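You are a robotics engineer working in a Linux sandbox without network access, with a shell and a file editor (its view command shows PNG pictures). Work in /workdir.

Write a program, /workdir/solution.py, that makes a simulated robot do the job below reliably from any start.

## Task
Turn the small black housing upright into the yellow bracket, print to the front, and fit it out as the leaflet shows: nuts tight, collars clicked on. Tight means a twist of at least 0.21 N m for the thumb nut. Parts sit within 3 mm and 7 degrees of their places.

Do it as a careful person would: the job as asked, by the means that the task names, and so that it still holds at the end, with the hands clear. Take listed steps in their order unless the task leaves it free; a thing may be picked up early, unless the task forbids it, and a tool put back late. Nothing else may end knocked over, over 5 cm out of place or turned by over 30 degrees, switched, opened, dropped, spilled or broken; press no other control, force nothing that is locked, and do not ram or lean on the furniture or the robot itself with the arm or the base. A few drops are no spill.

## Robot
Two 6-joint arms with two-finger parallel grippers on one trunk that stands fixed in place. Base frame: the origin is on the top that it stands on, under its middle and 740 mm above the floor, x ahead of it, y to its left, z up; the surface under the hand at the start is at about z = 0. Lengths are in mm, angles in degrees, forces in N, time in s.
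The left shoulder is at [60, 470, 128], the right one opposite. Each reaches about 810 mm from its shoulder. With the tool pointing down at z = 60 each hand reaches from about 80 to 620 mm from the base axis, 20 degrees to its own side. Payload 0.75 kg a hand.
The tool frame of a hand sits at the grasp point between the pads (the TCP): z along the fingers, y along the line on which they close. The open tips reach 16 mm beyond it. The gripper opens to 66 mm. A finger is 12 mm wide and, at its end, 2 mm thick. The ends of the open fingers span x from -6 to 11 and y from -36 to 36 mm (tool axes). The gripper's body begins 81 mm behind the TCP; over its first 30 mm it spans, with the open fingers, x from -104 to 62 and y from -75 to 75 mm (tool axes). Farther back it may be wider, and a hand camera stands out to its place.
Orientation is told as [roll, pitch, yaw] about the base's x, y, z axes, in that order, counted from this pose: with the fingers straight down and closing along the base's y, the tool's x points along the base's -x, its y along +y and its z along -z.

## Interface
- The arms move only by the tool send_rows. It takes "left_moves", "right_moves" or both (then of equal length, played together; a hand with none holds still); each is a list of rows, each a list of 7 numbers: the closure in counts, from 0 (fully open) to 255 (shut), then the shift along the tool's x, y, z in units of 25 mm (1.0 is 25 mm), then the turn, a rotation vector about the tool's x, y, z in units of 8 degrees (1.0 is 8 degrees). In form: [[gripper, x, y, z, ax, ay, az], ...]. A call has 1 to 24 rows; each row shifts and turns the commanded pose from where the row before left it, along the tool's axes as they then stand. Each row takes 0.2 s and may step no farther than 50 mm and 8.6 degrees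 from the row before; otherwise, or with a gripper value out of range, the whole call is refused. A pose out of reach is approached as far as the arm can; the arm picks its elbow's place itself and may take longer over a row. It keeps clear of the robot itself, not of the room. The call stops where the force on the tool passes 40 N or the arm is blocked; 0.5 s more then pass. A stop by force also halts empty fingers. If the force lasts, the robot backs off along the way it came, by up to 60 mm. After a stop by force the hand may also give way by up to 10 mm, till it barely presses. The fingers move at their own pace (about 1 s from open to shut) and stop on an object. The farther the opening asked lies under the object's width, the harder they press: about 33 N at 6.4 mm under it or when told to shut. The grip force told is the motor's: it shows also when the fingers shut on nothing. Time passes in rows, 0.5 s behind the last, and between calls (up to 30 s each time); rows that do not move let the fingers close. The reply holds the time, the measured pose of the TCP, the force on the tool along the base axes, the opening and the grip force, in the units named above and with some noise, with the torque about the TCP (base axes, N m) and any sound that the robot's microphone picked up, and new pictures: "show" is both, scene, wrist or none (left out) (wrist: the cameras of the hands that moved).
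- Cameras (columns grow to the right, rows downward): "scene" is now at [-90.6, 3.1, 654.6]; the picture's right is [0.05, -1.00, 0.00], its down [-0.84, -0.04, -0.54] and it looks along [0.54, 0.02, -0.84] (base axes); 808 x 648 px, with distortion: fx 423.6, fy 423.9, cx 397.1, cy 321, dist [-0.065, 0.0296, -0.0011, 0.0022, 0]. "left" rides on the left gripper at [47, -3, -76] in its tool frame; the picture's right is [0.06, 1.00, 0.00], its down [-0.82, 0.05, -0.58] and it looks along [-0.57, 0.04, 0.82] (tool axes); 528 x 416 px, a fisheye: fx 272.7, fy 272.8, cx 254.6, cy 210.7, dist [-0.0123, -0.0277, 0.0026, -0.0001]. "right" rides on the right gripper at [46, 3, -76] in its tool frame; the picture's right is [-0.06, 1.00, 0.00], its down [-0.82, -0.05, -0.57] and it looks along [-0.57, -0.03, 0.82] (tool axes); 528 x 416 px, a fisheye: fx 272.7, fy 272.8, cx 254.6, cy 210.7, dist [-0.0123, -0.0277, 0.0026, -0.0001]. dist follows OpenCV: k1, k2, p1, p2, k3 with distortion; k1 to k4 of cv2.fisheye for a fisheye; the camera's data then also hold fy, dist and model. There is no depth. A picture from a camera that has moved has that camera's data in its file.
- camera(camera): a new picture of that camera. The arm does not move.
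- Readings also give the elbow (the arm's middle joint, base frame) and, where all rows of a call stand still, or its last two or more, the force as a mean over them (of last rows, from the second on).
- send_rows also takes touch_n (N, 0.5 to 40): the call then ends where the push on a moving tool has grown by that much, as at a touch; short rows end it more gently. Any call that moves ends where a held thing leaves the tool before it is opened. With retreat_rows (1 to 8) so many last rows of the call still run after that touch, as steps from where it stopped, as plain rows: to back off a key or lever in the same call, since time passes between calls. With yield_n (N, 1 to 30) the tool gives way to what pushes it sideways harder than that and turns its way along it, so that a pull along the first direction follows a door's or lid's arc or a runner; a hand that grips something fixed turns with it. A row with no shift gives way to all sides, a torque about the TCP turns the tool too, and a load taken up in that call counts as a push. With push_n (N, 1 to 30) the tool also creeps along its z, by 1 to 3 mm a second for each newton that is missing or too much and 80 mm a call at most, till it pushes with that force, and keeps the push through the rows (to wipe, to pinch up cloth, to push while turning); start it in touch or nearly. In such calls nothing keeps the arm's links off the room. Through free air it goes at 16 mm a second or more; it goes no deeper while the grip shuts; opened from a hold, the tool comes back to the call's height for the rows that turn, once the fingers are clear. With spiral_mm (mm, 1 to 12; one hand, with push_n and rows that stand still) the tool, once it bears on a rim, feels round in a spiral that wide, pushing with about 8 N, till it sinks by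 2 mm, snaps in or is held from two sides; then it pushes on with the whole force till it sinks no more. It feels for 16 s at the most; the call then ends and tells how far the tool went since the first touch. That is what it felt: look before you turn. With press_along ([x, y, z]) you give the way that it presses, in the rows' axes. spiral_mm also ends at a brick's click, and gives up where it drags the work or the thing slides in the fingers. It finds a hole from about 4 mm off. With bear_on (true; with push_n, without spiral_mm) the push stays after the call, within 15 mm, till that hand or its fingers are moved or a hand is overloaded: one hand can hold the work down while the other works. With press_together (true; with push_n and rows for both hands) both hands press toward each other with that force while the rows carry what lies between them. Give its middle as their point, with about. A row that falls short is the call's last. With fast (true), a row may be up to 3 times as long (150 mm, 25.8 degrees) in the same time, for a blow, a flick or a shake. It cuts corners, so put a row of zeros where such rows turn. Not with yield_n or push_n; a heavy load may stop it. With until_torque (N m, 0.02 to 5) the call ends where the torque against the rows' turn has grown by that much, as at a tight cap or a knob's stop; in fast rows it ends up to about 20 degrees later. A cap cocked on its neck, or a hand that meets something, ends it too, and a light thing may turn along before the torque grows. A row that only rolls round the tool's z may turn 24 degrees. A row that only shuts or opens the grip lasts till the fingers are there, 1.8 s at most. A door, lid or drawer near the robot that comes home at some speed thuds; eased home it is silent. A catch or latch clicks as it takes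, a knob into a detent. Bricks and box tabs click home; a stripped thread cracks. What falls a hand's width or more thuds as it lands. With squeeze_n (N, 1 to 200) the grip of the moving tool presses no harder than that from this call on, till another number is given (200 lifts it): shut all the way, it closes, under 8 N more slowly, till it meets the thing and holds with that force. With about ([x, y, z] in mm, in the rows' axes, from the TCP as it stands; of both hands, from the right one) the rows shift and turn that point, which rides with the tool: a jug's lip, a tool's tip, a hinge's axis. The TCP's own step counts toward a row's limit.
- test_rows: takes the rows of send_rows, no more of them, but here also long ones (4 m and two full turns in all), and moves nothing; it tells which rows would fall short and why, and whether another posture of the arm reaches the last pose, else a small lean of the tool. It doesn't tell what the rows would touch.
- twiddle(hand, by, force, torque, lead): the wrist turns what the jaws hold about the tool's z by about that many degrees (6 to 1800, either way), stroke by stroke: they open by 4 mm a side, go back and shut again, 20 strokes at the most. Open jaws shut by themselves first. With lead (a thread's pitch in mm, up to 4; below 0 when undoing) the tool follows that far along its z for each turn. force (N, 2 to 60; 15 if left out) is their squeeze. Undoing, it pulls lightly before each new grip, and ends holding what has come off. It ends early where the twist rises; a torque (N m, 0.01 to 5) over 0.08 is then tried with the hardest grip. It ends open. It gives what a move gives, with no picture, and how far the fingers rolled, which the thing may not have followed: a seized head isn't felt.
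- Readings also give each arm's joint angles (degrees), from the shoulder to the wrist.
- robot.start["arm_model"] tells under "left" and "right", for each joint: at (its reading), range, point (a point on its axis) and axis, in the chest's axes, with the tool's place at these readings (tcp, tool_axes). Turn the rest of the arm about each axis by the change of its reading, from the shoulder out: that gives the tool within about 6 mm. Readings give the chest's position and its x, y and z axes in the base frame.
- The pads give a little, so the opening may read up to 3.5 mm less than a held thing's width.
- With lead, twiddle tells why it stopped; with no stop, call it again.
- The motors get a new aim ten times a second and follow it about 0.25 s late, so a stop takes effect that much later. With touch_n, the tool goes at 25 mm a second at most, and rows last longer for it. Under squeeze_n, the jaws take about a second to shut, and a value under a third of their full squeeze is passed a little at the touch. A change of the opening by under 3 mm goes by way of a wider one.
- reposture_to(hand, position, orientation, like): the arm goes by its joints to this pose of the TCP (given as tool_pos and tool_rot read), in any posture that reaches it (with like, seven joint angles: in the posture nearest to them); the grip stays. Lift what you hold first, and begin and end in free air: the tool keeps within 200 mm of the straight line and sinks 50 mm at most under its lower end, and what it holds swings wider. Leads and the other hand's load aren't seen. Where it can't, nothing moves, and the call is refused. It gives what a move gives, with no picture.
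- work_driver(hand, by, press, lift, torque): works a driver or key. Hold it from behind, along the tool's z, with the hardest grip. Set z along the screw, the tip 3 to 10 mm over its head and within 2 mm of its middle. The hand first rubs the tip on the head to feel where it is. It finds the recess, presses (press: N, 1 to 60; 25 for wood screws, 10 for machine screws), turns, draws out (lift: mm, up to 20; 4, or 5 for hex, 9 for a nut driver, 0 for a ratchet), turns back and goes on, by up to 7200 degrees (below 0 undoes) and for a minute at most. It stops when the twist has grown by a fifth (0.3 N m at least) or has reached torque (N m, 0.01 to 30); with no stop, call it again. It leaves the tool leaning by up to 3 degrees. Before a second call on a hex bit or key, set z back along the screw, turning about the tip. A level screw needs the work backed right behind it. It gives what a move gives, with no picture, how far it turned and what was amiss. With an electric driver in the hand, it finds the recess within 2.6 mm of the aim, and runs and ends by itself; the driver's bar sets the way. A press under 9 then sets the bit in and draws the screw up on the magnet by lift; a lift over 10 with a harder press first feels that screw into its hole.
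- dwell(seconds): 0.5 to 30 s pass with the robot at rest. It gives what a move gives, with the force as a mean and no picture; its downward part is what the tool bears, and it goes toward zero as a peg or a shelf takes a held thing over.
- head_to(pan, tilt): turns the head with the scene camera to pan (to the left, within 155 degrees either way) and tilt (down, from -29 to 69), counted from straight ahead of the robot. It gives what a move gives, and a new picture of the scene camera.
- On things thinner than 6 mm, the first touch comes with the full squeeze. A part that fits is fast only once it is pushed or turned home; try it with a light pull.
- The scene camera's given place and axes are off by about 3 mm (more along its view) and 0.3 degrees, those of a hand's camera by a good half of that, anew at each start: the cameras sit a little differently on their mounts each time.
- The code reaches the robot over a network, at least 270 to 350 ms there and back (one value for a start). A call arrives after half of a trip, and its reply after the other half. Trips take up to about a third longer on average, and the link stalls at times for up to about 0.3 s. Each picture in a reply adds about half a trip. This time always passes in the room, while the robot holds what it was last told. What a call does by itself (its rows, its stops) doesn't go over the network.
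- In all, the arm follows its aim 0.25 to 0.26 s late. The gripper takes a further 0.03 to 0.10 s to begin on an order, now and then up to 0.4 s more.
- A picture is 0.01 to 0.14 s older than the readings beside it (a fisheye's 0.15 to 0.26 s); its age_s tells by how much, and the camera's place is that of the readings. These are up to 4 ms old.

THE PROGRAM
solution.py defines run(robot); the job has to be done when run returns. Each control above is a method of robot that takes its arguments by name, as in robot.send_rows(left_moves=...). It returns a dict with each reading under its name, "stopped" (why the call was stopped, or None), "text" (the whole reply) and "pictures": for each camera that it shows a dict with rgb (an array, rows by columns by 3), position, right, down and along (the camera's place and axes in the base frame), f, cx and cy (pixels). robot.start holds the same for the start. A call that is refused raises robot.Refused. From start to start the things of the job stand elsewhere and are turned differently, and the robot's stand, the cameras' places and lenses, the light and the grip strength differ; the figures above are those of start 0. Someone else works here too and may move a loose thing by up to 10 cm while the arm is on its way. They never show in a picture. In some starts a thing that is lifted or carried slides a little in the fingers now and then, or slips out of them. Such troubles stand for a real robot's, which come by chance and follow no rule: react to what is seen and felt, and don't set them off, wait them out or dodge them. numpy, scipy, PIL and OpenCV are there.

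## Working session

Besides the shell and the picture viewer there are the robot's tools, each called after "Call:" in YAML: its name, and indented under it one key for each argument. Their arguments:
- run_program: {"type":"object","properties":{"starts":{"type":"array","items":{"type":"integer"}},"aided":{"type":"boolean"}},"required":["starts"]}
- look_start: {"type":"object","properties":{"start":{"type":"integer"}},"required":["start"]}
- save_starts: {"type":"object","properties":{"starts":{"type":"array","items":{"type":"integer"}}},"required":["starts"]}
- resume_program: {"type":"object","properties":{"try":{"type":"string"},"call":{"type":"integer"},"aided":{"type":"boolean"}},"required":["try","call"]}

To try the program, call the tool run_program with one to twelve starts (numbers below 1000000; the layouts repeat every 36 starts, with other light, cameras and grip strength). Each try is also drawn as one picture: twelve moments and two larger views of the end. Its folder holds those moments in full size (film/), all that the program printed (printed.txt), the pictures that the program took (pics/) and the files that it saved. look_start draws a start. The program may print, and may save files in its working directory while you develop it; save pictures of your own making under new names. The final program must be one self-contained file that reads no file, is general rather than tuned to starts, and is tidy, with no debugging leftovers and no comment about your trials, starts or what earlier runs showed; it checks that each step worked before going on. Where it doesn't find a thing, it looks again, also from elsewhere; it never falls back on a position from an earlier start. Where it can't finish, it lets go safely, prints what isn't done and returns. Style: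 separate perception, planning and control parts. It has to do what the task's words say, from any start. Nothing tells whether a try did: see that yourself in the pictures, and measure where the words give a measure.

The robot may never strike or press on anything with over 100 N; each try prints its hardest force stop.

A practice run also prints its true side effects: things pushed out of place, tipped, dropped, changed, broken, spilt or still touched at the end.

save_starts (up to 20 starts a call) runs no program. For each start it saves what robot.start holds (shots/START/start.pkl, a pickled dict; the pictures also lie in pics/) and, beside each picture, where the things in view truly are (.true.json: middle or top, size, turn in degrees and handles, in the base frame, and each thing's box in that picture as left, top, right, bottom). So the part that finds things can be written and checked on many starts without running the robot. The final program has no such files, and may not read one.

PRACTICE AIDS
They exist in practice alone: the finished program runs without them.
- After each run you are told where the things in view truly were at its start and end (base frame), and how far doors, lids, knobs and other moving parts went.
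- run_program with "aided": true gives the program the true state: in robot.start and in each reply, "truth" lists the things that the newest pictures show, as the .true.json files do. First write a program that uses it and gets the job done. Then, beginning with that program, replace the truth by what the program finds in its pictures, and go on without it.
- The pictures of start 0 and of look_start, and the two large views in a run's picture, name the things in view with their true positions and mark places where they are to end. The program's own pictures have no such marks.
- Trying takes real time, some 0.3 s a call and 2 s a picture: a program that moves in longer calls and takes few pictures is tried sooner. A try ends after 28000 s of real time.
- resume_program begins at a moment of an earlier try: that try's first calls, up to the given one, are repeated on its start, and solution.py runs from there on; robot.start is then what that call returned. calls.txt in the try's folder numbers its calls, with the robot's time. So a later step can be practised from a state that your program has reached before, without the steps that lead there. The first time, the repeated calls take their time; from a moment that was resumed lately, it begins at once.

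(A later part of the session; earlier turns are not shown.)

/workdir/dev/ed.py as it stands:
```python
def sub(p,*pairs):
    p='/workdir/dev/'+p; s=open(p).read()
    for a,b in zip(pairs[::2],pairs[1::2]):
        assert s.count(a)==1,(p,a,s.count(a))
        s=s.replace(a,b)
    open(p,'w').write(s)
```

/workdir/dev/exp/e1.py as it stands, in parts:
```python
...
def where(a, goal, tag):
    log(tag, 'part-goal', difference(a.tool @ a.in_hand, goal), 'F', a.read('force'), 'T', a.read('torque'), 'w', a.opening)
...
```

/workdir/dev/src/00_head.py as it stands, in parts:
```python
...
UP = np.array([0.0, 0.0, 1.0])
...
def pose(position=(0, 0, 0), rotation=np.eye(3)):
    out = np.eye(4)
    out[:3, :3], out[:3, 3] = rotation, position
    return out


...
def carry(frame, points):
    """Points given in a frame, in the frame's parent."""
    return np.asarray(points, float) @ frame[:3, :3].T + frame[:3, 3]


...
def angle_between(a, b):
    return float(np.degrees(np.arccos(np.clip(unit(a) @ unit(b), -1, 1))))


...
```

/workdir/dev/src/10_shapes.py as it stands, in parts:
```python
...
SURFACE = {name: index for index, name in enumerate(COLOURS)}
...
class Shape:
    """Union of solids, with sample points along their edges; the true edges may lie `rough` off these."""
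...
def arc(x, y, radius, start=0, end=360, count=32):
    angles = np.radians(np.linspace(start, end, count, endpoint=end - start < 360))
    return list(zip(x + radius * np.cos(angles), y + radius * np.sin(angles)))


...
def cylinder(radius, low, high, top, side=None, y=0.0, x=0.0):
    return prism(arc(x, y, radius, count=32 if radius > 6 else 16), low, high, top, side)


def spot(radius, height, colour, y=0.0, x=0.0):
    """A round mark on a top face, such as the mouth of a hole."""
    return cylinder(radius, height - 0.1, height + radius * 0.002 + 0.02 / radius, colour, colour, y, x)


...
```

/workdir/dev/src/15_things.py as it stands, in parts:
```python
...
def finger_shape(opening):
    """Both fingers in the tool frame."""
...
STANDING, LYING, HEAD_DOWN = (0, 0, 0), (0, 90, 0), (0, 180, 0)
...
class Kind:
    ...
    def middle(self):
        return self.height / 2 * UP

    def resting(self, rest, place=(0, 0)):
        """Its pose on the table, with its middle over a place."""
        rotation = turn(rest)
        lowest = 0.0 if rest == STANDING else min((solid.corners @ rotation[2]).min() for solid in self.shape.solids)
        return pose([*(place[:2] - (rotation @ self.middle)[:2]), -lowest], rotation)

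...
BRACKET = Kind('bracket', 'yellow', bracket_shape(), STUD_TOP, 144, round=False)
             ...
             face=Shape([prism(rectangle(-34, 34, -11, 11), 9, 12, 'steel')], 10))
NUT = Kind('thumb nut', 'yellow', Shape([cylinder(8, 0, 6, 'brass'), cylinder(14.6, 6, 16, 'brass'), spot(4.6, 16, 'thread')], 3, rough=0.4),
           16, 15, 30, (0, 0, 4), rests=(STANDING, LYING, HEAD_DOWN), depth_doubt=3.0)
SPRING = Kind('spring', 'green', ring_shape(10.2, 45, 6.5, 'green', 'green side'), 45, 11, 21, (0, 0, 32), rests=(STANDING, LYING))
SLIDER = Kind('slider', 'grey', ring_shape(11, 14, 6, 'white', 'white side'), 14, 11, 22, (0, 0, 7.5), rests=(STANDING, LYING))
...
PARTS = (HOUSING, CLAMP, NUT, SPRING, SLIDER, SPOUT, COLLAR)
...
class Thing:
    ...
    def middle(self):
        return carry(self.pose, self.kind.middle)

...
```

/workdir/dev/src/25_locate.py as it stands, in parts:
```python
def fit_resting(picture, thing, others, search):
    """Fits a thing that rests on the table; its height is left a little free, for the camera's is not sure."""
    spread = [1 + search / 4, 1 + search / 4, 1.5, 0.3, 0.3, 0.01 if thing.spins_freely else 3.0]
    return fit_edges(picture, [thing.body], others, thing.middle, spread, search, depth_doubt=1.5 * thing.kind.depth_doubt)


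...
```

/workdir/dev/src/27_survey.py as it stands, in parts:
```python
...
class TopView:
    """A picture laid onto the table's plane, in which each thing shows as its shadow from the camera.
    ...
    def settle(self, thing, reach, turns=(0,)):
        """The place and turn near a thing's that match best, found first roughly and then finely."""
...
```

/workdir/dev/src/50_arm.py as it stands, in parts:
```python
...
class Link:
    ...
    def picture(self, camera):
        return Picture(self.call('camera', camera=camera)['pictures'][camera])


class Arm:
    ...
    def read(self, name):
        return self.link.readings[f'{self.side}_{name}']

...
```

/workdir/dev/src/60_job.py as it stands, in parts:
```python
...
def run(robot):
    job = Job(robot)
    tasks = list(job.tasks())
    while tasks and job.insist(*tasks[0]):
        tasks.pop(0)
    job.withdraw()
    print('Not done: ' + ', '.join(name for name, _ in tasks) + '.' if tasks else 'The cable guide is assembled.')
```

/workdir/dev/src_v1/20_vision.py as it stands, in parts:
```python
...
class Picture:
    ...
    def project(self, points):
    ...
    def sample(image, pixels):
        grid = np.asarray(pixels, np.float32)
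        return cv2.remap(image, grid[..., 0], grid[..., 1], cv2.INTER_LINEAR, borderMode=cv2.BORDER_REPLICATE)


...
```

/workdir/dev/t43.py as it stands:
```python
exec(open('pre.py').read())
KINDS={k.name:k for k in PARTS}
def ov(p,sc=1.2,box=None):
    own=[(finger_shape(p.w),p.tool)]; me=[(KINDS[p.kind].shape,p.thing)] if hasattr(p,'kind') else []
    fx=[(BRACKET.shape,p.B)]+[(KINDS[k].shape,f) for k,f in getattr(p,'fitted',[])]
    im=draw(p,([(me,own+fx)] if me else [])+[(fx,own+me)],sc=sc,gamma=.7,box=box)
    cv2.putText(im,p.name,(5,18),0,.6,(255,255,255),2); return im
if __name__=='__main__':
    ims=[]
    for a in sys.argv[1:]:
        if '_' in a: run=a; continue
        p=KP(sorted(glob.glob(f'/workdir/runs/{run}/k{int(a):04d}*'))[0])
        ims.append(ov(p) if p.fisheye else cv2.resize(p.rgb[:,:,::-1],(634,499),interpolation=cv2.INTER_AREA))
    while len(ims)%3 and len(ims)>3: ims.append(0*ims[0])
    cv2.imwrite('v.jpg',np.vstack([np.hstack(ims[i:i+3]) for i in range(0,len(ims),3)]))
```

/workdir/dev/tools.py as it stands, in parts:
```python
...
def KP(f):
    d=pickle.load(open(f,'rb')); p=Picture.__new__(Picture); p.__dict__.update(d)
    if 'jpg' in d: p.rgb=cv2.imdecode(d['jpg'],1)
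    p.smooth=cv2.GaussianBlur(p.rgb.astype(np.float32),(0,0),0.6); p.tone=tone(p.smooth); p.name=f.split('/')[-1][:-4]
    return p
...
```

View /workdir/dev/v.jpg

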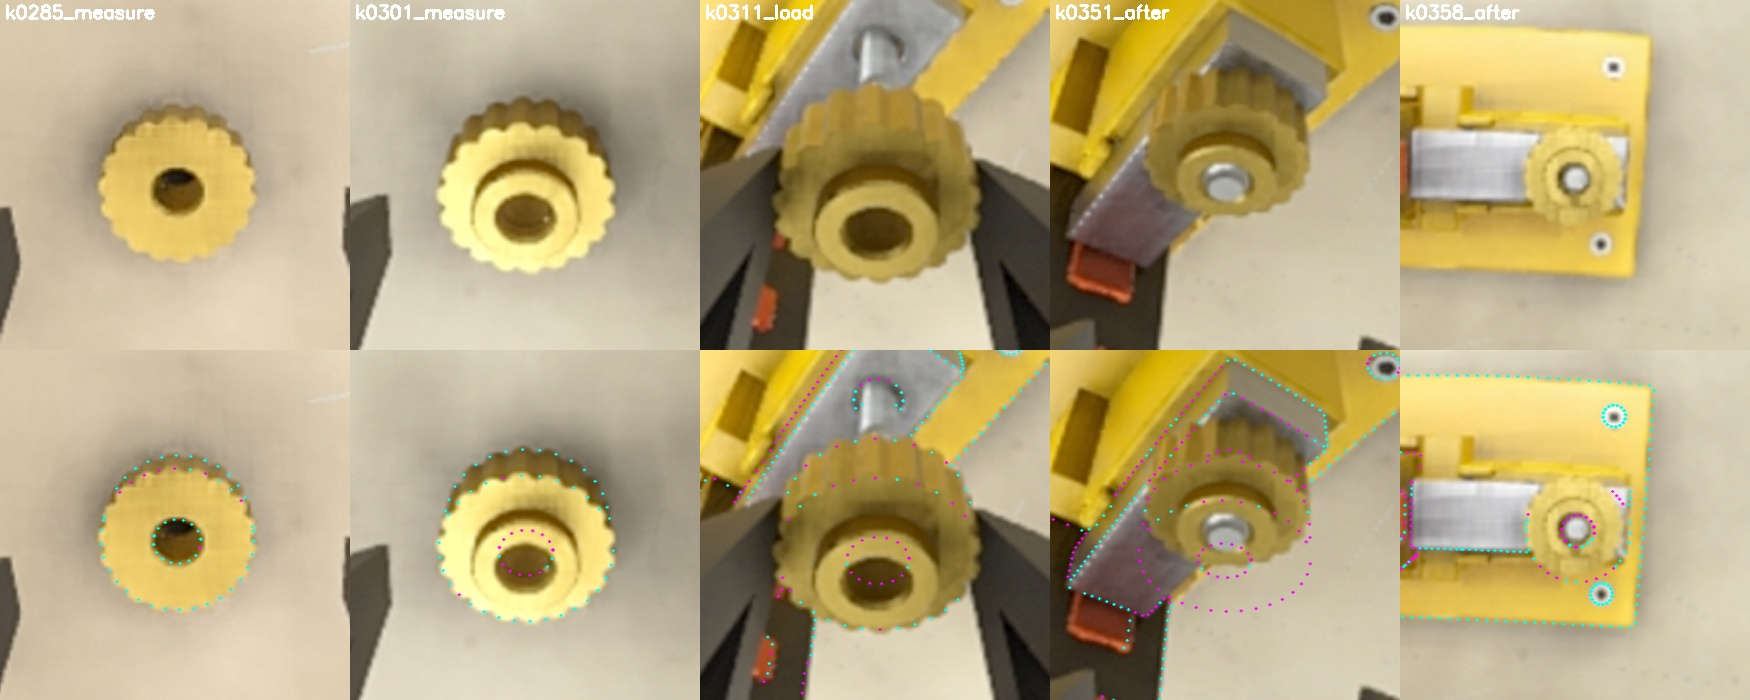

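```bash
cd /workdir/dev; cat src/10_shapes.py src/20_vision.py
```

```text
# Typical colours of the surfaces. Only their differences across an edge are used.
COLOURS = {
    'table': (175, 163, 138), 'shade': (80, 72, 56), 'hole': (12, 12, 12), 'finger': (26, 24, 22),
    'yellow': (190, 148, 18),
    'black': (48, 48, 50),
    'orange': (215, 70, 32), 'orange side': (140, 42, 18),
    'brass': (165, 138, 55), 'brass side': (120, 88, 25), 'thread': (55, 38, 12),
    'green': (50, 140, 65), 'green side': (28, 80, 34),
    'white': (235, 230, 222), 'white side': (165, 160, 148),
    'steel': (150, 150, 152), 'steel side': (105, 103, 98),
    'grey': (125, 127, 133), 'grey side': (66, 66, 66),
}
SURFACE = {name: index for index, name in enumerate(COLOURS)}


class Solid:
    """Convex body between two matching outlines; the faces that look along `face` have the colour `top`."""

    def __init__(self, lower, upper, top, side=None, face=UP):
        lower, upper = np.asarray(lower, float), np.asarray(upper, float)
        self.corners = np.vstack([lower, upper])
        planes = np.unique(np.round(ConvexHull(self.corners).equations, 6), axis=0)
        self.normals, self.offsets = planes[:, :3], planes[:, 3]
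        side = side or (top + ' side' if top + ' side' in SURFACE else top)
        self.surfaces = np.where(self.normals @ face > 0.6, SURFACE[top], SURFACE[side])
        self.edges = [(a, b) for ring in (lower, upper) for a, b in zip(ring, np.roll(ring, 1, 0))]
        self.edges += list(zip(lower, upper))
        self.centre = (self.corners.min(0) + self.corners.max(0)) / 2
        self.radius = np.linalg.norm(self.corners - self.centre, axis=1).max()

    def cast(self, origin, rays):
        """Indices of the rays that hit, with the distance and the surface met."""
        to_centre = self.centre - origin
        near = np.flatnonzero((rays @ to_centre) ** 2 > to_centre @ to_centre - self.radius ** 2)
        slope = rays[near] @ self.normals.T
        reach = -(self.normals @ origin + self.offsets) / np.where(np.abs(slope) < 1e-9, 1e-9, slope)
        entry = np.where(slope < -1e-9, reach, -np.inf)
        depth = entry.max(1)
        hit = (depth > 0) & (depth < np.where(slope >= -1e-9, reach, np.inf).min(1))
        return near[hit], depth[hit], self.surfaces[entry[hit].argmax(1)]

    def distance(self, points):
        """A lower bound of the distance to points, negative inside."""
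        return (points @ self.normals.T + self.offsets).max(1)


class Tube(Solid):
    """Upright cylinder with a bore through it."""

    def __init__(self, radius, bore, low, high, colour):
        outer, inner = ([np.array([(x, y, z) for x, y in arc(0, 0, r)]) for z in (low, high)]
                        for r in (radius, bore / np.cos(np.pi / 32)))
        super().__init__(*outer, colour)
        self.bore, self.ends, self.wall = bore, (low, high), SURFACE[colour + ' side']
        self.surfaces[self.normals[:, 2] < -0.6] = SURFACE[colour]
        self.edges += [(a, b) for ring in inner for a, b in zip(ring, np.roll(ring, 1, 0))]

    def cast(self, origin, rays):
        index, depth, surface = super().cast(origin, rays)
        entry, across = origin + depth[:, None] * rays[index], rays[index, :2]
        a, b, c = (across ** 2).sum(1) + 1e-12, (entry[:, :2] * across).sum(1), (entry[:, :2] ** 2).sum(1) - self.bore ** 2
        run = (c < 0) * (np.sqrt(np.abs(b * b - a * c)) - b) / a
        height = entry[:, 2] + run * rays[index, 2]
        hit = (c >= 0) | (self.ends[0] < height) & (height < self.ends[1])
        return index[hit], (depth + run)[hit], np.where(c < 0, self.wall, surface)[hit]


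class Shape:
    """Union of solids, with sample points along their edges; the true edges may lie `rough` off these."""

    def __init__(self, solids, spacing, rough=0.0):
        self.solids, self.rough = solids, rough
        points, tangents = [], []
        for a, b in (edge for solid in solids for edge in solid.edges):
            length = np.linalg.norm(b - a)
            if length > 0.3:
                count = max(1, round(length / spacing))
                points.append(a + np.outer((np.arange(count) + 0.5) / count, b - a))
                tangents.append(np.tile((b - a) / length, (count, 1)))
        self.points, self.tangents = np.vstack(points), np.vstack(tangents)

    def around(self, middle, radius):
        """The same shape with only the sample points near a place."""
        part, near = copy.copy(self), np.linalg.norm(self.points - middle, axis=1) < radius
        part.points, part.tangents = self.points[near], self.tangents[near]
        return part


def prism(outline, low, high, top, side=None):
    return Solid([(x, y, low) for x, y in outline], [(x, y, high) for x, y in outline], top, side)


def rectangle(x0, x1, y0, y1):
    return [(x0, y0), (x1, y0), (x1, y1), (x0, y1)]


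def arc(x, y, radius, start=0, end=360, count=32):
    angles = np.radians(np.linspace(start, end, count, endpoint=end - start < 360))
    return list(zip(x + radius * np.cos(angles), y + radius * np.sin(angles)))


def rounded(x0, x1, y0, y1, radius):
    corners = rectangle(x0 + radius, x1 - radius, y0 + radius, y1 - radius)
    return [point for n, (x, y) in enumerate(corners) for point in arc(x, y, radius, 180 + 90 * n, 270 + 90 * n, 3)]


def cylinder(radius, low, high, top, side=None, y=0.0, x=0.0):
    return prism(arc(x, y, radius, count=32 if radius > 6 else 16), low, high, top, side)


def spot(radius, height, colour, y=0.0, x=0.0):
    """A round mark on a top face, such as the mouth of a hole."""
    return cylinder(radius, height - 0.1, height + radius * 0.002 + 0.02 / radius, colour, colour, y, x)


def slab(outline, front, back, top, side=None):
    """Prism along x with an outline in y and z; the face to the front has the colour `top`."""
    return Solid([(front, y, z) for y, z in outline], [(back, y, z) for y, z in outline], top, side, (-1, 0, 0))


# ======================================================================================
# Perception
# ======================================================================================

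def tone(rgb):
    """Brightness, redness and yellowness."""
    r, g, b = np.moveaxis(np.asarray(rgb, np.float32), -1, 0)
    total = (r + g + b + 30) / 3
    return np.stack([total / 300, (r - g) / total, (0.3 * r + 0.7 * g - b) / total], -1)


PAINT = np.array(list(COLOURS.values()), float)
SHINY = [SURFACE['steel'], SURFACE['steel side'], SURFACE['brass']]


class Picture:
    """A camera picture with its lens and its pose."""

    def __init__(self, data):
        self.rgb = np.asarray(data['rgb'])
        left, _, right = np.linalg.svd(np.column_stack([data['right'], data['down'], data['along']]))
        self.pose = pose(data['position'], left @ right)
        self.focal = np.array([data['f'], data.get('fy', data['f'])])
        self.middle = np.array([data['cx'], data['cy']])
        self.k = np.r_[data.get('dist', ()), np.zeros(5)]
        self.fisheye = data.get('model') == 'fisheye'
        self.smooth = cv2.GaussianBlur(self.rgb.astype(np.float32), (0, 0), 0.6)
        self.tone = tone(self.smooth)

    def project(self, points):
        local = carry(inverse(self.pose), points)
        k = self.k
        if self.fisheye:
            off_axis = np.hypot(local[..., 0], local[..., 1]) + 1e-9
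            angle = np.minimum(np.arctan2(off_axis, local[..., 2]), 1.5)
            return local[..., :2] * (angle * self._bulge(angle) / off_axis)[..., None] * self.focal + self.middle
        return self._distort(local[..., :2] / np.maximum(local[..., 2:], 1.0)) * self.focal + self.middle

    def _bulge(self, angle):
        return np.polyval([*self.k[3::-1], 1.0], angle ** 2)

    def _distort(self, flat):
        k1, k2, p1, p2, k3 = self.k[:5]
        x, y = flat[..., 0], flat[..., 1]
        r2 = x * x + y * y
        gain = 1 + r2 * (k1 + r2 * (k2 + r2 * k3))
        return np.stack([x * gain + 2 * p1 * x * y + p2 * (r2 + 2 * x * x),
                         y * gain + p1 * (r2 + 2 * y * y) + 2 * p2 * x * y], -1)

    def rays(self, pixels):
        seen = (np.asarray(pixels, float) - self.middle) / self.focal
        if self.fisheye:
            radius = np.linalg.norm(seen, axis=-1, keepdims=True) + 1e-9
            angle = radius
            for _ in range(12):
                angle = np.minimum(radius / self._bulge(angle), 1.5)
            local = np.concatenate([seen / radius * np.sin(angle), np.cos(angle)], -1)
        else:
            flat = seen
            for _ in range(8):
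                flat = flat + seen - self._distort(flat)
            local = unit(np.concatenate([flat, np.ones_like(flat[..., :1])], -1))
        return local @ self.pose[:3, :3].T

    def on_plane(self, pixels, height):
        rays, eye = self.rays(pixels), self.pose[:3, 3]
        return eye + rays * ((height - eye[2]) / rays[..., 2:])

    def shows(self, pixels, margin=4):
        height, width = self.rgb.shape[:2]
        inside = np.all((pixels > margin) & (pixels < np.array([width, height]) - 1 - margin), -1)
        if self.fisheye:
            inside &= np.linalg.norm((pixels - self.middle) / self.focal, axis=-1) < 0.92
        return inside

    @staticmethod
    def sample(image, pixels):
        grid = np.asarray(pixels, np.float32)
        return cv2.remap(image, grid[..., 0], grid[..., 1], cv2.INTER_LINEAR, borderMode=cv2.BORDER_REPLICATE)


def surfaces_met(eye, rays, bodies):
    """The surface that each ray meets first, and the index of its body (-1 for the table)."""
    depth = np.full(len(rays), np.inf)
    surface = np.full(len(rays), SURFACE['table'])
    owner = np.full(len(rays), -1)
    for number, (shape, frame) in enumerate(bodies):
        origin, local = carry(inverse(frame), eye), rays @ frame[:3, :3]
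        for solid in shape.solids:
            index, distance, met = solid.cast(origin, local)
            nearer = distance < depth[index]
            index = index[nearer]
            depth[index], surface[index], owner[index] = distance[nearer], met[nearer], number
    return surface, owner


@dataclass
class Outline:
    """Edge points that should be visible, with their picture normals and the change of tone across them."""
    points: np.ndarray
    normals: np.ndarray
    change: np.ndarray  # direction in which the tone changes across the edge
    gauge: np.ndarray   # weights of red, green and blue that measure this change, 1 when in full
    shiny: np.ndarray   # whether one side is metal, which may be the brighter or the darker
    body: np.ndarray


def visible_outline(picture, bodies, others, clear=3.0):
    """The edges of `bodies` that part two different surfaces, as far as no other body hides them."""
    points = np.vstack([carry(frame, shape.points) for shape, frame in bodies])
    tangents = np.vstack([shape.tangents @ frame[:3, :3].T for shape, frame in bodies])
    body = np.concatenate([np.full(len(shape.points), n) for n, (shape, _) in enumerate(bodies)])
    pixels = picture.project(points)
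    along = picture.project(points + 0.5 * tangents) - pixels
    normals = unit(along) @ np.array([[0.0, 1.0], [-1.0, 0.0]])
    eye, everything = picture.pose[:3, 3], list(bodies) + list(others)

    def probe(index, offsets):
        spots = pixels[index] + np.multiply.outer(offsets, normals[index])
        surface, owner = surfaces_met(eye, picture.rays(spots.reshape(-1, 2)), everything)
        return surface.reshape(len(offsets), -1), owner.reshape(len(offsets), -1)

    keep = np.flatnonzero(picture.shows(pixels) & (np.linalg.norm(along, axis=1) > 0.05))
    close, owner = probe(keep, [-0.03, 0.03])
    parts = (close[0] != close[1]) & np.any(owner == body[keep], 0)
    keep, close = keep[parts], close[:, parts]
    wide, _ = probe(keep, [-1.2, 1.2, -clear, clear])
    plain = np.all(wide[:2] == close, 0)
    plain &= np.all(wide != SURFACE['finger'], 0) | np.any(close == SURFACE['finger'], 0) & (clear == 0)
    keep, close = keep[plain], close[:, plain]
    change = tone(PAINT[close[1]]) - tone(PAINT[close[0]])
    shiny = np.isin(close, SHINY).any(0) & (np.abs(change[:, 0]) < 0.2)
    change[shiny, 0] = 0.12
    middle = PAINT[close].mean(0)
    gauge = np.einsum('nkc,nc->nk', tone(middle[:, None] + np.eye(3)) - tone(middle)[:, None], unit(change))
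    gauge /= np.linalg.norm(change, axis=1, keepdims=True) + 0.1
    return Outline(points[keep], normals[keep], unit(change), gauge, shiny, body[keep])


def edge_strength(picture, outline, spots, span, pick=slice(None)):
    """How much the picture changes at `spots` (point, trial, 2) in the way that each edge should; 1 is in full."""
    def across(image, distance):
        step = distance * outline.normals[pick, None, :]
        return picture.sample(image, spots + step) - picture.sample(image, spots - step)

    shiny = outline.shiny[pick]
    amount = np.einsum('ntc,nc->nt', across(picture.smooth, span), outline.gauge[pick])
    seen = across(picture.tone, max(span, 1.6))
    darker = np.minimum(across(picture.tone[..., 0], span), 0) * shiny[:, None]
    amount -= 1800 * darker * outline.gauge[pick].mean(1, keepdims=True).clip(0)
    seen[shiny, :, 0] = np.abs(seen[shiny, :, 0])
    agreement = np.einsum('ntc,nc->nt', unit(seen), outline.change[pick])
    return np.maximum(amount, 0) * np.clip(2.5 * agreement - 0.75, 0, 1)


def best_shift(picture, outline, reach):
    """The shift of the whole outline, in pixels, that lays it best on the picture's edges."""
    pick = np.linspace(0, len(outline.points) - 1, min(len(outline.points), 160)).astype(int)
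    steps = np.arange(-reach, reach + 0.1, 2.0 if reach > 12 else 1.0)
    shifts = np.stack(np.meshgrid(steps, steps), -1).reshape(-1, 2)
    strength = edge_strength(picture, outline, picture.project(outline.points[pick])[:, None, :] + shifts, 2.5, pick)
    score = (strength / (strength + 0.3)).mean(0)
    return shifts[np.argmax(score * (1 - 0.15 * (shifts ** 2).sum(1) / reach ** 2))]


def nearest_edges(picture, pixels, outline, reach):
    """For each outline point, the offset of its edge along the normal and that edge's weight."""
    offsets = np.arange(-reach - 0.5, reach + 0.6, 0.5)
    spots = pixels[:, None, :] + offsets[:, None] * outline.normals[:, None, :]
    strength = edge_strength(picture, outline, spots, 0.9)
    before, here, after = strength[:, :-2], strength[:, 1:-1], strength[:, 2:]
    quality = ((here >= before) & (here > after)) * here ** 2 / (here ** 2 + 0.1 ** 2)
    best = np.argmax(quality * np.abs(here) ** 0.4 * np.exp(-0.4 * (offsets[1:-1] / reach) ** 2), 1)
    row = np.arange(len(best))
    before, here, after = before[row, best], here[row, best], after[row, best]
    fine = 0.25 * (after - before) / np.maximum(2 * here - before - after, 1e-6)
    return offsets[1:-1][best] + np.clip(fine, -0.25, 0.25), quality[row, best]


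@dataclass
class Fit:
    motion: np.ndarray       # takes the bodies from where they were thought to be to where they are seen
    score: float             # share of the expected edges that the picture shows
    count: int               # number of expected edge points
    information: np.ndarray  # what the edges tell of the shift and turn about the pivot
    evidence: np.ndarray     # the information times the shift and turn that the edges alone would give
    step: np.ndarray         # the motion as a shift and a turn about the pivot


def fit_edges(picture, bodies, others, pivot, spread, search=0, reaches=(6, 4, 2.5, 2), clear=3.0, depth_doubt=0.0, start=np.zeros(6)):
    """Moves the bodies, as one, onto their edges in the picture.

    `spread` is the prior uncertainty (deviations or a covariance) of the shift and turn about `pivot`,
    `search` how many pixels off the bodies may be at first, and `depth_doubt` how well at best their
    apparent size tells their distance.
    """
    pivot = np.asarray(pivot, float)
    sight = np.r_[depth_doubt * unit(pivot - picture.pose[:3, 3]), 0, 0, 0]
    spread = np.asarray(spread, float)
    prior = np.linalg.inv(spread if spread.ndim == 2 else np.diag(spread ** 2))
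    step, information, score, count = start, np.zeros((6, 6)), 0.0, 0
    rough = max(shape.rough for shape, _ in bodies)

    def pixels_and_slopes(points):
        here = picture.project(carry(nudge(step, pivot), points))
        return here, np.stack([(picture.project(carry(nudge(step + 0.01 * axis, pivot), points)) - here) / 0.01
                               for axis in np.eye(6)], -1)

    for reach in ([None] if search else []) + list(reaches):
        motion = nudge(step, pivot)
        outline = visible_outline(picture, [(shape, motion @ frame) for shape, frame in bodies], others, clear)
        count = len(outline.points)
        if count < 10:
            return Fit(motion, 0.0, count, np.zeros((6, 6)), np.zeros(6), step)
        points = carry(inverse(motion), outline.points)
        pixels, slopes = pixels_and_slopes(points)
        if reach is None:
            slopes = slopes.reshape(-1, 6)
            wanted = np.tile(best_shift(picture, outline, search), count)
            step = step + np.linalg.solve(slopes.T @ slopes / count + prior, slopes.T @ wanted / count)
            continue
        offsets, quality = nearest_edges(picture, pixels, outline, reach)
        slopes = np.einsum('nc,ncp->np', outline.normals, slopes)
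        change = np.zeros(6)
        for width in np.geomspace(reach, max(0.6, reach / 5), 6):
            weights = quality / (1 + ((offsets - slopes @ change) / width) ** 2) ** 2
            weights *= min(1.0, 100 / count) / max(0.5, width) ** 2
            information = slopes.T @ (weights[:, None] * slopes)
            change = np.linalg.solve(information + prior, slopes.T @ (weights * offsets) - prior @ step)
        step = step + change
        near = np.abs(offsets - slopes @ change) < 1.2 + rough * np.linalg.norm(slopes[:, :3], axis=1)
        score = float(np.mean(np.minimum(1, 2 * quality) * near))
    soften = np.linalg.inv(np.eye(6) + information @ np.outer(sight, sight))
    information, evidence = soften @ information, soften @ (information + prior) @ step
    step = np.linalg.solve(information + prior, evidence)
    return Fit(nudge(step, pivot), score, count, information, evidence, step)
```

```bash
cd /workdir/dev; cat > /tmp/e.py <<'EOF'
from ed import sub
sub('src/10_shapes.py',
'''the faces that look along `face` have the colour `top`."""''', '''the faces that look along or against `face` have the colour `top`."""''',
'''np.where(self.normals @ face > 0.6, SURFACE[top]''', '''np.where(np.abs(self.normals @ face) > 0.6, SURFACE[top]''',
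'''        self.surfaces[self.normals[:, 2] < -0.6] = SURFACE[colour]
''', '',
'''with an outline in y and z; the face to the front has the colour `top`."""''', '''with an outline in y and z."""''')
sub('src/15_things.py',
'''Shape([cylinder(8, 0, 6, 'brass'), cylinder(14.6, 6, 16, 'brass'), spot(4.6, 16, 'thread')], 3, rough=0.4),
           16,''', '''Shape([cylinder(8, 0, 6, 'brass'), cylinder(14.6, 6, 16, 'brass'),
                                         cylinder(4.6, -0.01, 16.01, 'thread')], 3, rough=0.4),
           16,''')
EOF
PYTHONPATH=. python3 /tmp/e.py; cat pre.py; cat > t60.py <<'EOF'
# rest discrimination on measure pictures
exec(open('pre.py').read())
def log(*a): pass
kind={k.name:k for k in PARTS}[sys.argv[1]]
rows=[]
for f in sorted(glob.glob('/workdir/runs/0[23]*/k*_measure.pkl')):
    if f.split('/')[3][:3]<'027': continue
    p=KP(f)
    if p.kind!=kind.name: continue
    th=Thing(kind,p.thing); others=[(BRACKET.shape,p.B),(finger_shape(p.w),p.tool)]
    view=TopView(p,others); out=[]
    for rest in kind.rests:
        s,g=view.settle(Thing(kind,kind.resting(rest,th.middle)),20,range(0,360,15))
        fit=fit_resting(p,g,others,5); out+=[s,fit.score,fit.count]
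    print(f.split('/')[3],f[-16:-12],round(angle_between(p.pose[:3,3]-th.middle,UP)),np.round(out,2))
EOF
python3 t60.py 'thumb nut'
```

```text
import glob as _g
for _f in sorted(_g.glob('/workdir/dev/src/*.py')): exec(compile(open(_f).read(),_f,'exec'))
exec(open('/workdir/dev/tools.py').read())
027_start111 0184 20 [  0.92   0.84  62.     0.81   0.5  108.     0.92   0.38  83.  ]
027_start111 0265 19 [  0.91   0.83  58.     0.82   0.5  110.     0.92   0.4   82.  ]
027_start111 0285 29 [  0.86   1.    61.     0.82   0.46 110.     0.86   0.53  90.  ]
027_start76 0198 18 [  0.92   0.83  58.     0.81   0.42 110.     0.93   0.41  81.  ]
027_start76 0302 2 [ 0.73  1.   48.    0.69  0.61 52.    0.76  0.94 48.  ]
027_start76 0322 30 [  0.95   0.98  61.     0.9    0.34 107.     0.92   0.44  92.  ]
027_start77 0159 18 [  0.92   0.81  59.     0.81   0.43 109.     0.93   0.38  84.  ]
027_start77 0328 18 [  0.91   0.84  58.     0.81   0.45 112.     0.93   0.41  82.  ]
027_start77 0347 31 [  0.94   0.98  61.     0.9    0.53 109.     0.93   0.57  88.  ]
027_start77 0363 30 [  0.94   1.    66.     0.89   0.51 110.     0.94   0.54  93.  ]
028_start78 0220 19 [  0.92   0.83  58.     0.79   0.41 111.     0.91   0.44  81.  ]
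028_start78 0309 11 [ 0.9   0.89 53.    0.75  0.53 82.    0.9   0.55 67.  ]
028_start78 0329 28 [  0.95   0.91  60.     0.9    0.42 110.     0.92   0.23  89.  ]
028_start79 0203 19 [  0.92   0.83  60.     0.83   0.38 108.     0.92   0.37  78.  ]
028_start79 0218 17 [  0.9    0.84  56.     0.82   0.39 110.     0.93   0.42  78.  ]
028_start79 0233 18 [  0.92   0.88  59.     0.81   0.46 111.     0.94   0.32  80.  ]
028_start79 0248 18 [  0.84   0.77  61.     0.8    0.45 108.     0.91   0.88  81.  ]
028_start79 0251 19 [  0.92   0.83  58.     0.81   0.35 111.     0.93   0.42  83.  ]
028_start79 0332 9 [ 0.85  0.92 40.    0.69  0.47 73.    0.88  0.96 45.  ]
028_start79 0335 18 [  0.84   0.79  58.     0.81   0.45 113.     0.91   0.88  80.  ]
028_start79 0338 11 [ 0.86  0.78 50.    0.72  0.62 80.    0.89  0.92 65.  ]
028_start79 0365 55 [  0.82   0.36  64.     0.95   0.79  62.     0.77   0.41 102.  ]
028_start79 0383 9 [ 0.89  1.   44.    0.7   0.36 78.    0.91  0.74 48.  ]
028_start80 0176 20 [  0.92   0.83  58.     0.81   0.49 109.     0.92   0.4   86.  ]
028_start80 0260 6 [ 0.43  0.86 49.    0.52  0.48 50.    0.46  0.56 50.  ]
028_start81 0178 18 [  0.92   0.83  58.     0.8    0.39 108.     0.93   0.36  80.  ]
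028_start81 0270 4 [ 0.9   1.   50.    0.68  0.66 40.    0.88  0.68 50.  ]
028_start81 0290 28 [  0.88   1.    61.     0.85   0.49 108.     0.91   0.55  88.  ]
029_start82 0179 18 [  0.91   0.82  57.     0.8    0.43 109.     0.92   0.38  81.  ]
029_start82 0266 28 [  0.97   0.97  60.     0.87   0.51 109.     0.92   0.38  87.  ]
029_start82 0269 29 [  0.89   0.96  60.     0.87   0.53 108.     0.89   0.55  88.  ]
029_start83 0189 19 [  0.92   0.85  58.     0.82   0.42 110.     0.93   0.41  84.  ]
029_start83 0279 5 [ 0.83  1.   51.    0.64  0.62 53.    0.87  0.63 49.  ]
029_start84 0212 19 [  0.91   0.93  61.     0.81   0.47 108.     0.94   0.51  80.  ]
029_start84 0298 6 [ 0.85  1.   51.    0.65  0.44 55.    0.83  0.59 49.  ]
029_start84 0326 29 [ 0.5   0.94 60.    0.63  0.39 78.    0.56  0.37 88.  ]
029_start85 0186 20 [  0.93   0.84  57.     0.83   0.41 109.     0.93   0.4   82.  ]
029_start85 0310 7 [ 0.87  1.   49.    0.68  0.49 72.    0.87  0.92 49.  ]
029_start86 0175 19 [  0.94   0.95  60.     0.81   0.47 113.     0.93   0.45  83.  ]
029_start86 0257 23 [  0.94   0.79  59.     0.85   0.41 108.     0.89   0.4   87.  ]
029_start86 0268 34 [  0.95   1.    64.     0.93   0.42 104.     0.92   0.28  92.  ]
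031_start110 0219 18 [  0.91   0.84  57.     0.81   0.46 112.     0.93   0.45  81.  ]
031_start110 0316 6 [ 0.79  1.   56.    0.66  0.57 40.    0.82  0.85 52.  ]
031_start119 0183 17 [  0.92   0.86  63.     0.79   0.4  111.     0.92   0.45  83.  ]
031_start119 0266 6 [ 0.63  0.96 47.    0.66  0.43 50.    0.67  0.65 46.  ]
031_start120 0196 19 [  0.93   0.95  57.     0.81   0.49 110.     0.92   0.52  81.  ]
031_start120 0281 19 [  0.94   0.9   58.     0.82   0.44 112.     0.93   0.41  81.  ]
031_start120 0296 18 [  0.91   0.85  58.     0.8    0.48 110.     0.91   0.46  82.  ]
031_start120 0318 29 [  0.95   0.98  64.     0.89   0.35 107.     0.93   0.43  88.  ]
031_start170 0188 16 [  0.88   0.84  55.     0.77   0.46 109.     0.92   0.42  79.  ]
031_start170 0264 6 [ 0.89  1.   50.    0.67  0.54 72.    0.87  0.73 53.  ]
031_start170 0280 6 [ 0.88  1.   50.    0.65  0.56 50.    0.87  0.68 49.  ]
031_start170 0301 9 [ 0.9   1.   48.    0.69  0.48 75.    0.88  0.51 51.  ]
032_start87 0198 18 [  0.92   0.84  58.     0.8    0.49 112.     0.91   0.47  81.  ]
032_start87 0285 20 [  0.91   0.92  60.     0.84   0.49 108.     0.94   0.57  85.  ]
032_start87 0301 31 [  0.84   0.83  61.     0.87   0.58 107.     0.88   0.74  90.  ]
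032_start89 0159 18 [  0.92   0.92  56.     0.81   0.49 110.     0.9    0.5   82.  ]
032_start89 0244 18 [  0.93   0.97  58.     0.8    0.54 110.     0.92   0.45  79.  ]
032_start89 0265 28 [  0.93   0.98  60.     0.89   0.44 109.     0.93   0.48  89.  ]
032_start90 0242 18 [  0.91   0.93  61.     0.81   0.53 109.     0.92   0.49  81.  ]
032_start90 0330 19 [ 0.01  0.04 49.    0.    0.03 53.    0.    0.01 50.  ]
032_start90 0337 18 [  0.91   0.83  58.     0.81   0.48 110.     0.93   0.56  81.  ]
032_start90 0361 28 [  0.84   0.98  65.     0.83   0.6  106.     0.88   0.63  92.  ]
032_start91 0183 20 [  0.92   0.91  57.     0.82   0.42 110.     0.95   0.39  80.  ]
032_start91 0342 11 [ 0.9   0.9  52.    0.72  0.42 79.    0.91  0.49 66.  ]
032_start91 0366 11 [ 0.91  0.86 50.    0.71  0.46 79.    0.88  0.51 67.  ]
032_start92 0192 17 [  0.9    0.84  57.     0.81   0.45 109.     0.94   0.41  82.  ]
032_start92 0276 19 [  0.91   0.97  58.     0.82   0.46 109.     0.95   0.56  81.  ]
032_start92 0296 30 [  0.95   0.99  62.     0.91   0.48 106.     0.93   0.49  92.  ]
```

```bash
cd /workdir/dev; cat > t61.py <<'EOF'
exec(open('t43.py').read().split("if __name__")[0])
def log(*a): pass
ims=[]
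for a in sys.argv[1:]:
    if '_' in a: run=a; continue
    p=KP(sorted(glob.glob(f'/workdir/runs/{run}/k{int(a):04d}*'))[0]); kind=KINDS[p.kind]
    c=p.project(carry(p.thing,kind.middle)[None])[0]
    x,y=int(np.clip(c[0],50,p.rgb.shape[1]-50)),int(np.clip(c[1],50,p.rgb.shape[0]-50))
    col=[np.uint8(255*(cv2.resize(p.rgb[y-50:y+50,x-50:x+50,::-1],(250,250),interpolation=cv2.INTER_CUBIC)/255.)**.9)]
    others=[(BRACKET.shape,p.B),(finger_shape(p.w),p.tool)]; view=TopView(p,others); mid=carry(p.thing,kind.middle)
    for rest in (STANDING,HEAD_DOWN):
        s,g=view.settle(Thing(kind,kind.resting(rest,mid)),20,range(0,360,15)); fit=fit_resting(p,g,others,5); p.thing=fit.motion@g.pose
        col.append(ov(p,2.5)[int((y-50)*2.5):int((y-50)*2.5)+250,int((x-50)*2.5):int((x-50)*2.5)+250])
    cv2.putText(col[0],run[-2:]+p.name[:5],(5,18),0,.6,(0,0,0),2)
    ims.append(np.vstack(col))
cv2.imwrite('v.jpg',np.hstack(ims))
EOF
python3 t61.py 032_start87 301 028_start79 248 332 338 027_start76 302 029_start85 310 029_start86 257; grep -E "PLAN .*nut|TROUBLE|edges" ../runs/028_start79/log.txt | sed -E 's/array\(//g; s/\)//g; s/  +/ /g' | awk -F'[][]' '$2>195 && $2<400' | cut -c1-220
```

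```text
[200] PLAN right thumb nut [ 236.2 -296.4 0. ] [('right', [45., 0., 0.], [ 254. , -104.9, 80.1], 4]
[203] edges [(0.84, 64, [-0.7, -0.4, 0.1, 0. , -0.1, 0. ]]
[210] TROUBLE fit the right thumb nut the thumb nut has slipped out of the fingers
[215] PLAN right thumb nut [ 237.9 -295.3 0. ] [('right', [45., 0., 0.], [ 254. , -104.9, 80.1], 4]
[218] edges [(0.85, 60, [-0.2, 0.2, 0.1, 0. , -0. , -0. ], (0.85, 60, [-0.2, 0.2, 0.1, 0. , -0. , -0. ], (0.6, 52, [-2.1, -1.6, -0.4, 0. , -0. , 1.3], (0.56, 39, [-0.2, -0.8, 0. , 0. , 0. , -0. ]]
[225] TROUBLE fit the right thumb nut the thumb nut has slipped out of the fingers
[230] PLAN right thumb nut [ 57.3 -255.3 0. ] [('right', [90., 0., 0.], [ 254. , -104.9, 80.1], 4]
[233] edges [(0.89, 63, [-0.2, 0.1, 0.2, -0. , 0. , -0. ], (0.89, 63, [-0.2, 0.1, 0.2, -0. , 0. , -0. ], (0.73, 50, [ 0.5, -1.7, -0.2, -0. , 0. , -1. ], (0.65, 39, [ 1. , -0.5, 0.1, -0. , 0. , -0. ]]
[240] TROUBLE fit the right thumb nut the thumb nut has slipped out of the fingers
[245] PLAN right thumb nut [ 75.8 -209. 0. ] [('right', [90., 0., 0.], [ 254. , -104.9, 80.1], 4]
[248] edges [(0.79, 65, [ 0.6, -0. , -0.2, -0. , 0. , 0. ], (0.79, 65, [ 0.6, -0. , -0.2, -0. , 0. , 0. ], (0.58, 53, [-0.2, -1.3, -0.2, -0. , 0. , 1. ], (1.0, 41, [-0.7, 0.1, 0.2, 0. , -0. , -0. ]]
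[248] PLAN right thumb nut [ 260.1 -185.6 0. ] [('right', [60., 0., 0.], [ 254. , -104.9, 80.1], 5]
[251] edges [(0.84, 62, [-0.6, -0.1, 0.1, 0. , -0. , 0. ], (0.84, 62, [-0.6, -0.1, 0.1, 0. , -0. , 0. ], (0.52, 50, [-1.4, -1.4, -0.1, -0. , 0. , -0.8], (0.51, 39, [ 0.2, 0.1, 0.2, 0. , -0. , 0. ]]
[329] PLAN left thumb nut [ 77.9 -211.8 16.2] [('right', [ 45., -40., 180.], [114. , 113.1, 14.6], 13, ('left', [180., 40., 0.], [110., 120., 0.], 19]
[332] edges [(0.83, 38, [-0.6, 0.4, 0.1, 0. , -0. , -0. ], (0.94, 52, [ 1. , -0.8, -0.1, 0. , 0. , 0. ], (0.83, 38, [-0.6, 0.4, 0.1, 0. , -0. , -0. ]]
[332] PLAN left thumb nut [ 76.1 -211.2 -0.1] [('right', [90., 0., 0.], [130., 0., 0.], 4, ('left', [-90., -12., 0.], [253.9, 105.3, 80.1], 7]
[335] edges [(0.8, 60, [ 0.3, 0.4, -0.2, -0. , -0. , 0. ], (0.8, 60, [ 0.2, 0.4, -0.2, -0. , -0. , 0. ], (0.69, 50, [-0.6, -1.9, -0.3, -0. , 0. , -0.9], (1.0, 38, [ 0.4, -0.7, 0.1, -0. , 0. , 0. ]]
[335] PLAN left thumb nut [ 76.5 -211.9 16.2] [('right', [ 45., -40., 180.], [114. , 113.1, 14.6], 13, ('left', [180., 40., 0.], [110., 120., 0.], 19]
[338] edges [(0.82, 42, [-0.5, -0.3, 0.1, -0. , 0. , 0. ], (0.82, 60, [ 0.8, -0.8, -0.1, 0. , 0. , -0. ], (0.8, 42, [-0.5, -0.3, 0.1, -0. , 0. , 0. ]]
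[355] TROUBLE fit the left thumb nut no thumb nut can be reached
[362] edges [(0.94, 51, [0.1, 0.6, 0.1, 0. , 0. , 0.4], (0.94, 51, [0.1, 0.6, 0.1, 0. , 0. , 0.4]]
[362] PLAN left thumb nut [114.9 115.2 14.7] [('left', [180., 40., 0.], [ 70., 160., 0.], 18, ('left', [-90., 12., 0.], [253.9, 105.3, 80.1], 7]
[365] edges [(0.74, 65, [-0.7, -0.4, 0. , -0. , -0. , -3.6], (0.37, 65, [-0.7, 0.2, 0. , -0. , 0. , 0. ], (0.79, 64, [ 0.1, -0.6, 0.6, -0. , -0. , -0.9]]
[380] PLAN left thumb nut [ 69.8 161.3 0. ] [('left', [165., 12., 0.], [253.9, 105.3, 80.1], 7]
[383] edges [(1.0, 53, [-0.7, 0.8, 0.1, -0. , 0. , -0. ], (1.0, 53, [-0.7, 0.8, 0.1, -0. , 0. , 0. ], (0.74, 41, [-1.3, -0.8, 0.2, -0. , -0. , -0. ]]
```

View /workdir/dev/v.jpg

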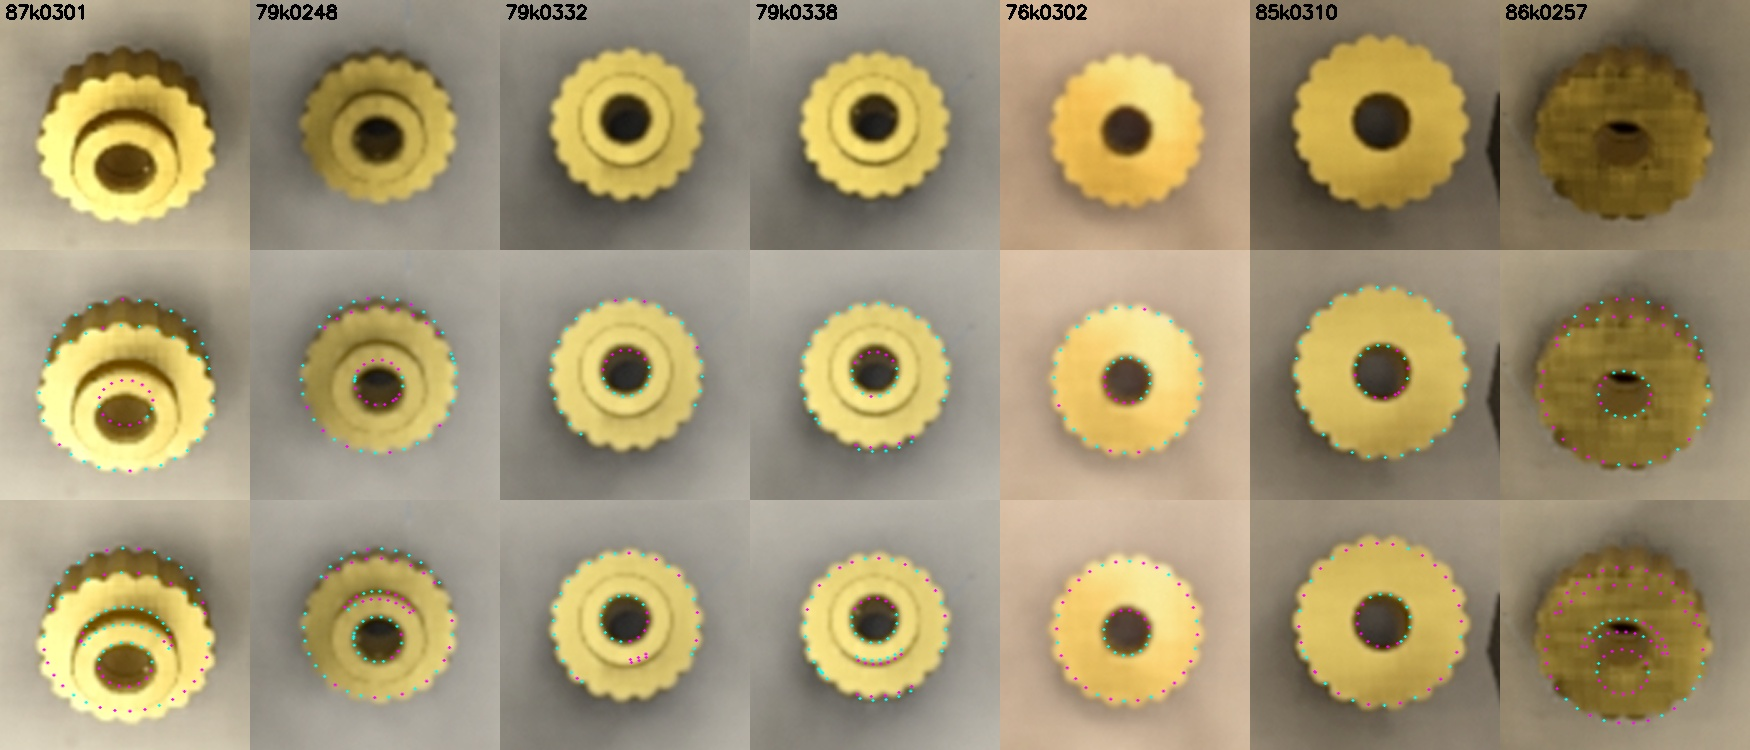

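```bash
cd /workdir/dev; cat > t62.py <<'EOF'
exec(open('pre.py').read())
def log(*a): pass
kind=NUT
def ring(picture, middle, z, r0=6.5, r1=11):
    points=[[[*(middle[:2]+xy), z] for xy in arc(0,0,r)] for r in np.arange(r0,r1+.1,.5)]
    light=picture.sample(picture.smooth,picture.project(points)).sum(-1)
    return np.median(1-light.min(0)/np.median(light,0))
out=[]
for f in sorted(glob.glob('/workdir/runs/0[123]*/k*_measure.pkl')):
    try: p=KP(f)
    except Exception as e: continue
    if getattr(p,'kind','')!=kind.name or not hasattr(p,'w'): continue
    th=Thing(kind,p.thing); others=[(BRACKET.shape,p.B),(finger_shape(p.w),p.tool)]
    view=TopView(p,others); row=[]
    for rest in (STANDING,HEAD_DOWN):
        s,g=view.settle(Thing(kind,kind.resting(rest,th.middle)),20,range(0,360,15))
        fit=fit_resting(p,g,others,5); t=Thing(kind,fit.motion@g.pose)
        row+=[fit.score,ring(p,t.middle,t.top),ring(p,t.middle,t.top-3),ring(p,t.middle,t.top-3,7,10.5)]
    out.append((row[1],f.split('/')[3],f[-16:-12],round(angle_between(p.pose[:3,3]-th.middle,UP)),np.round(row,3)))
out.sort(key=lambda o:-o[0]); print(len(out))
np.set_printoptions(precision=3,suppress=True)
for o in out[:22]: print(*o[1:])
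print(np.array([o[4] for o in out[22:]]).max(0))
EOF
python3 t62.py
```

```text
218
032_start87 0301 31 [0.832 0.566 0.606 0.459 0.744 0.228 0.557 0.459]
028_start79 0248 18 [0.773 0.25  0.314 0.263 0.877 0.087 0.179 0.138]
028_start79 0335 18 [0.789 0.228 0.326 0.262 0.875 0.085 0.178 0.117]
028_start79 0338 11 [0.78  0.138 0.232 0.173 0.923 0.13  0.126 0.108]
028_start79 0332 9 [0.925 0.135 0.161 0.135 0.956 0.143 0.132 0.127]
029_start86 0257 23 [0.791 0.059 0.067 0.053 0.405 0.098 0.078 0.06 ]
024_start36 0200 19 [0.842 0.056 0.036 0.029 0.423 0.057 0.056 0.045]
012_start0 0101 16 [0.845 0.053 0.064 0.048 0.605 0.054 0.053 0.043]
021_start19 0199 19 [0.827 0.05  0.07  0.036 0.365 0.056 0.051 0.031]
029_start82 0179 18 [0.825 0.049 0.051 0.033 0.375 0.06  0.077 0.052]
013_start0 0101 18 [0.862 0.048 0.053 0.041 0.602 0.059 0.051 0.038]
029_start86 0175 19 [0.949 0.045 0.071 0.046 0.452 0.097 0.083 0.062]
029_start82 0266 28 [0.969 0.045 0.06  0.054 0.381 0.075 0.07  0.055]
031_start119 0183 17 [0.857 0.044 0.069 0.047 0.455 0.047 0.081 0.043]
021_start13 0154 18 [0.807 0.041 0.072 0.038 0.388 0.054 0.058 0.038]
029_start83 0189 19 [0.845 0.041 0.081 0.042 0.407 0.047 0.037 0.027]
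024_start57 0283 19 [0.839 0.04  0.045 0.037 0.471 0.041 0.033 0.027]
024_start57 0286 18 [0.828 0.04  0.04  0.031 0.461 0.034 0.041 0.026]
024_start57 0183 17 [0.831 0.04  0.085 0.038 0.407 0.04  0.045 0.036]
024_start57 0321 19 [0.831 0.04  0.053 0.04  0.47  0.05  0.038 0.021]
031_start170 0301 9 [1.    0.04  0.049 0.034 0.514 0.055 0.057 0.035]
024_start57 0214 19 [0.839 0.039 0.047 0.027 0.518 0.06  0.048 0.03 ]
[1.    0.039 0.065 0.045 0.938 0.169 0.122 0.088]
```

```bash
cd /workdir/dev; sed -e 's/^kind=NUT/kind=COLLAR/' -e 's/r0=6.5, r1=11/r0=13.5, r1=18/' -e 's/ring(p,t.middle,t.top-3),ring(p,t.middle,t.top-3,7,10.5)/ring(p,t.middle,t.top,14,17.5)/' -e 's/out\[:22\]/out[:8]/; s/out\[22:\]/out[8:]/' t62.py > t63.py; echo 'print(np.sort([o[4][0]-o[4][3] for o in out])[:8])' >> t63.py; python3 t63.py
```

```text
46
032_start91 0706 11 [0.887 0.018 0.006 0.293 0.012 0.006]
028_start79 0728 2 [1.    0.017 0.007 0.34  0.017 0.007]
028_start79 0689 27 [0.747 0.016 0.007 0.317 0.017 0.008]
028_start80 0531 29 [0.792 0.015 0.011 0.376 0.015 0.011]
027_start77 0634 26 [0.812 0.015 0.012 0.333 0.015 0.012]
021_start3 0307 4 [1.    0.014 0.005 0.332 0.014 0.005]
031_start119 0740 8 [0.746 0.014 0.009 0.33  0.013 0.009]
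029_start86 0657 3 [1.    0.013 0.011 0.342 0.014 0.011]
[1.    0.013 0.01  0.521 0.014 0.01 ]
[0.387 0.391 0.4   0.409 0.416 0.416 0.425 0.43 ]
```

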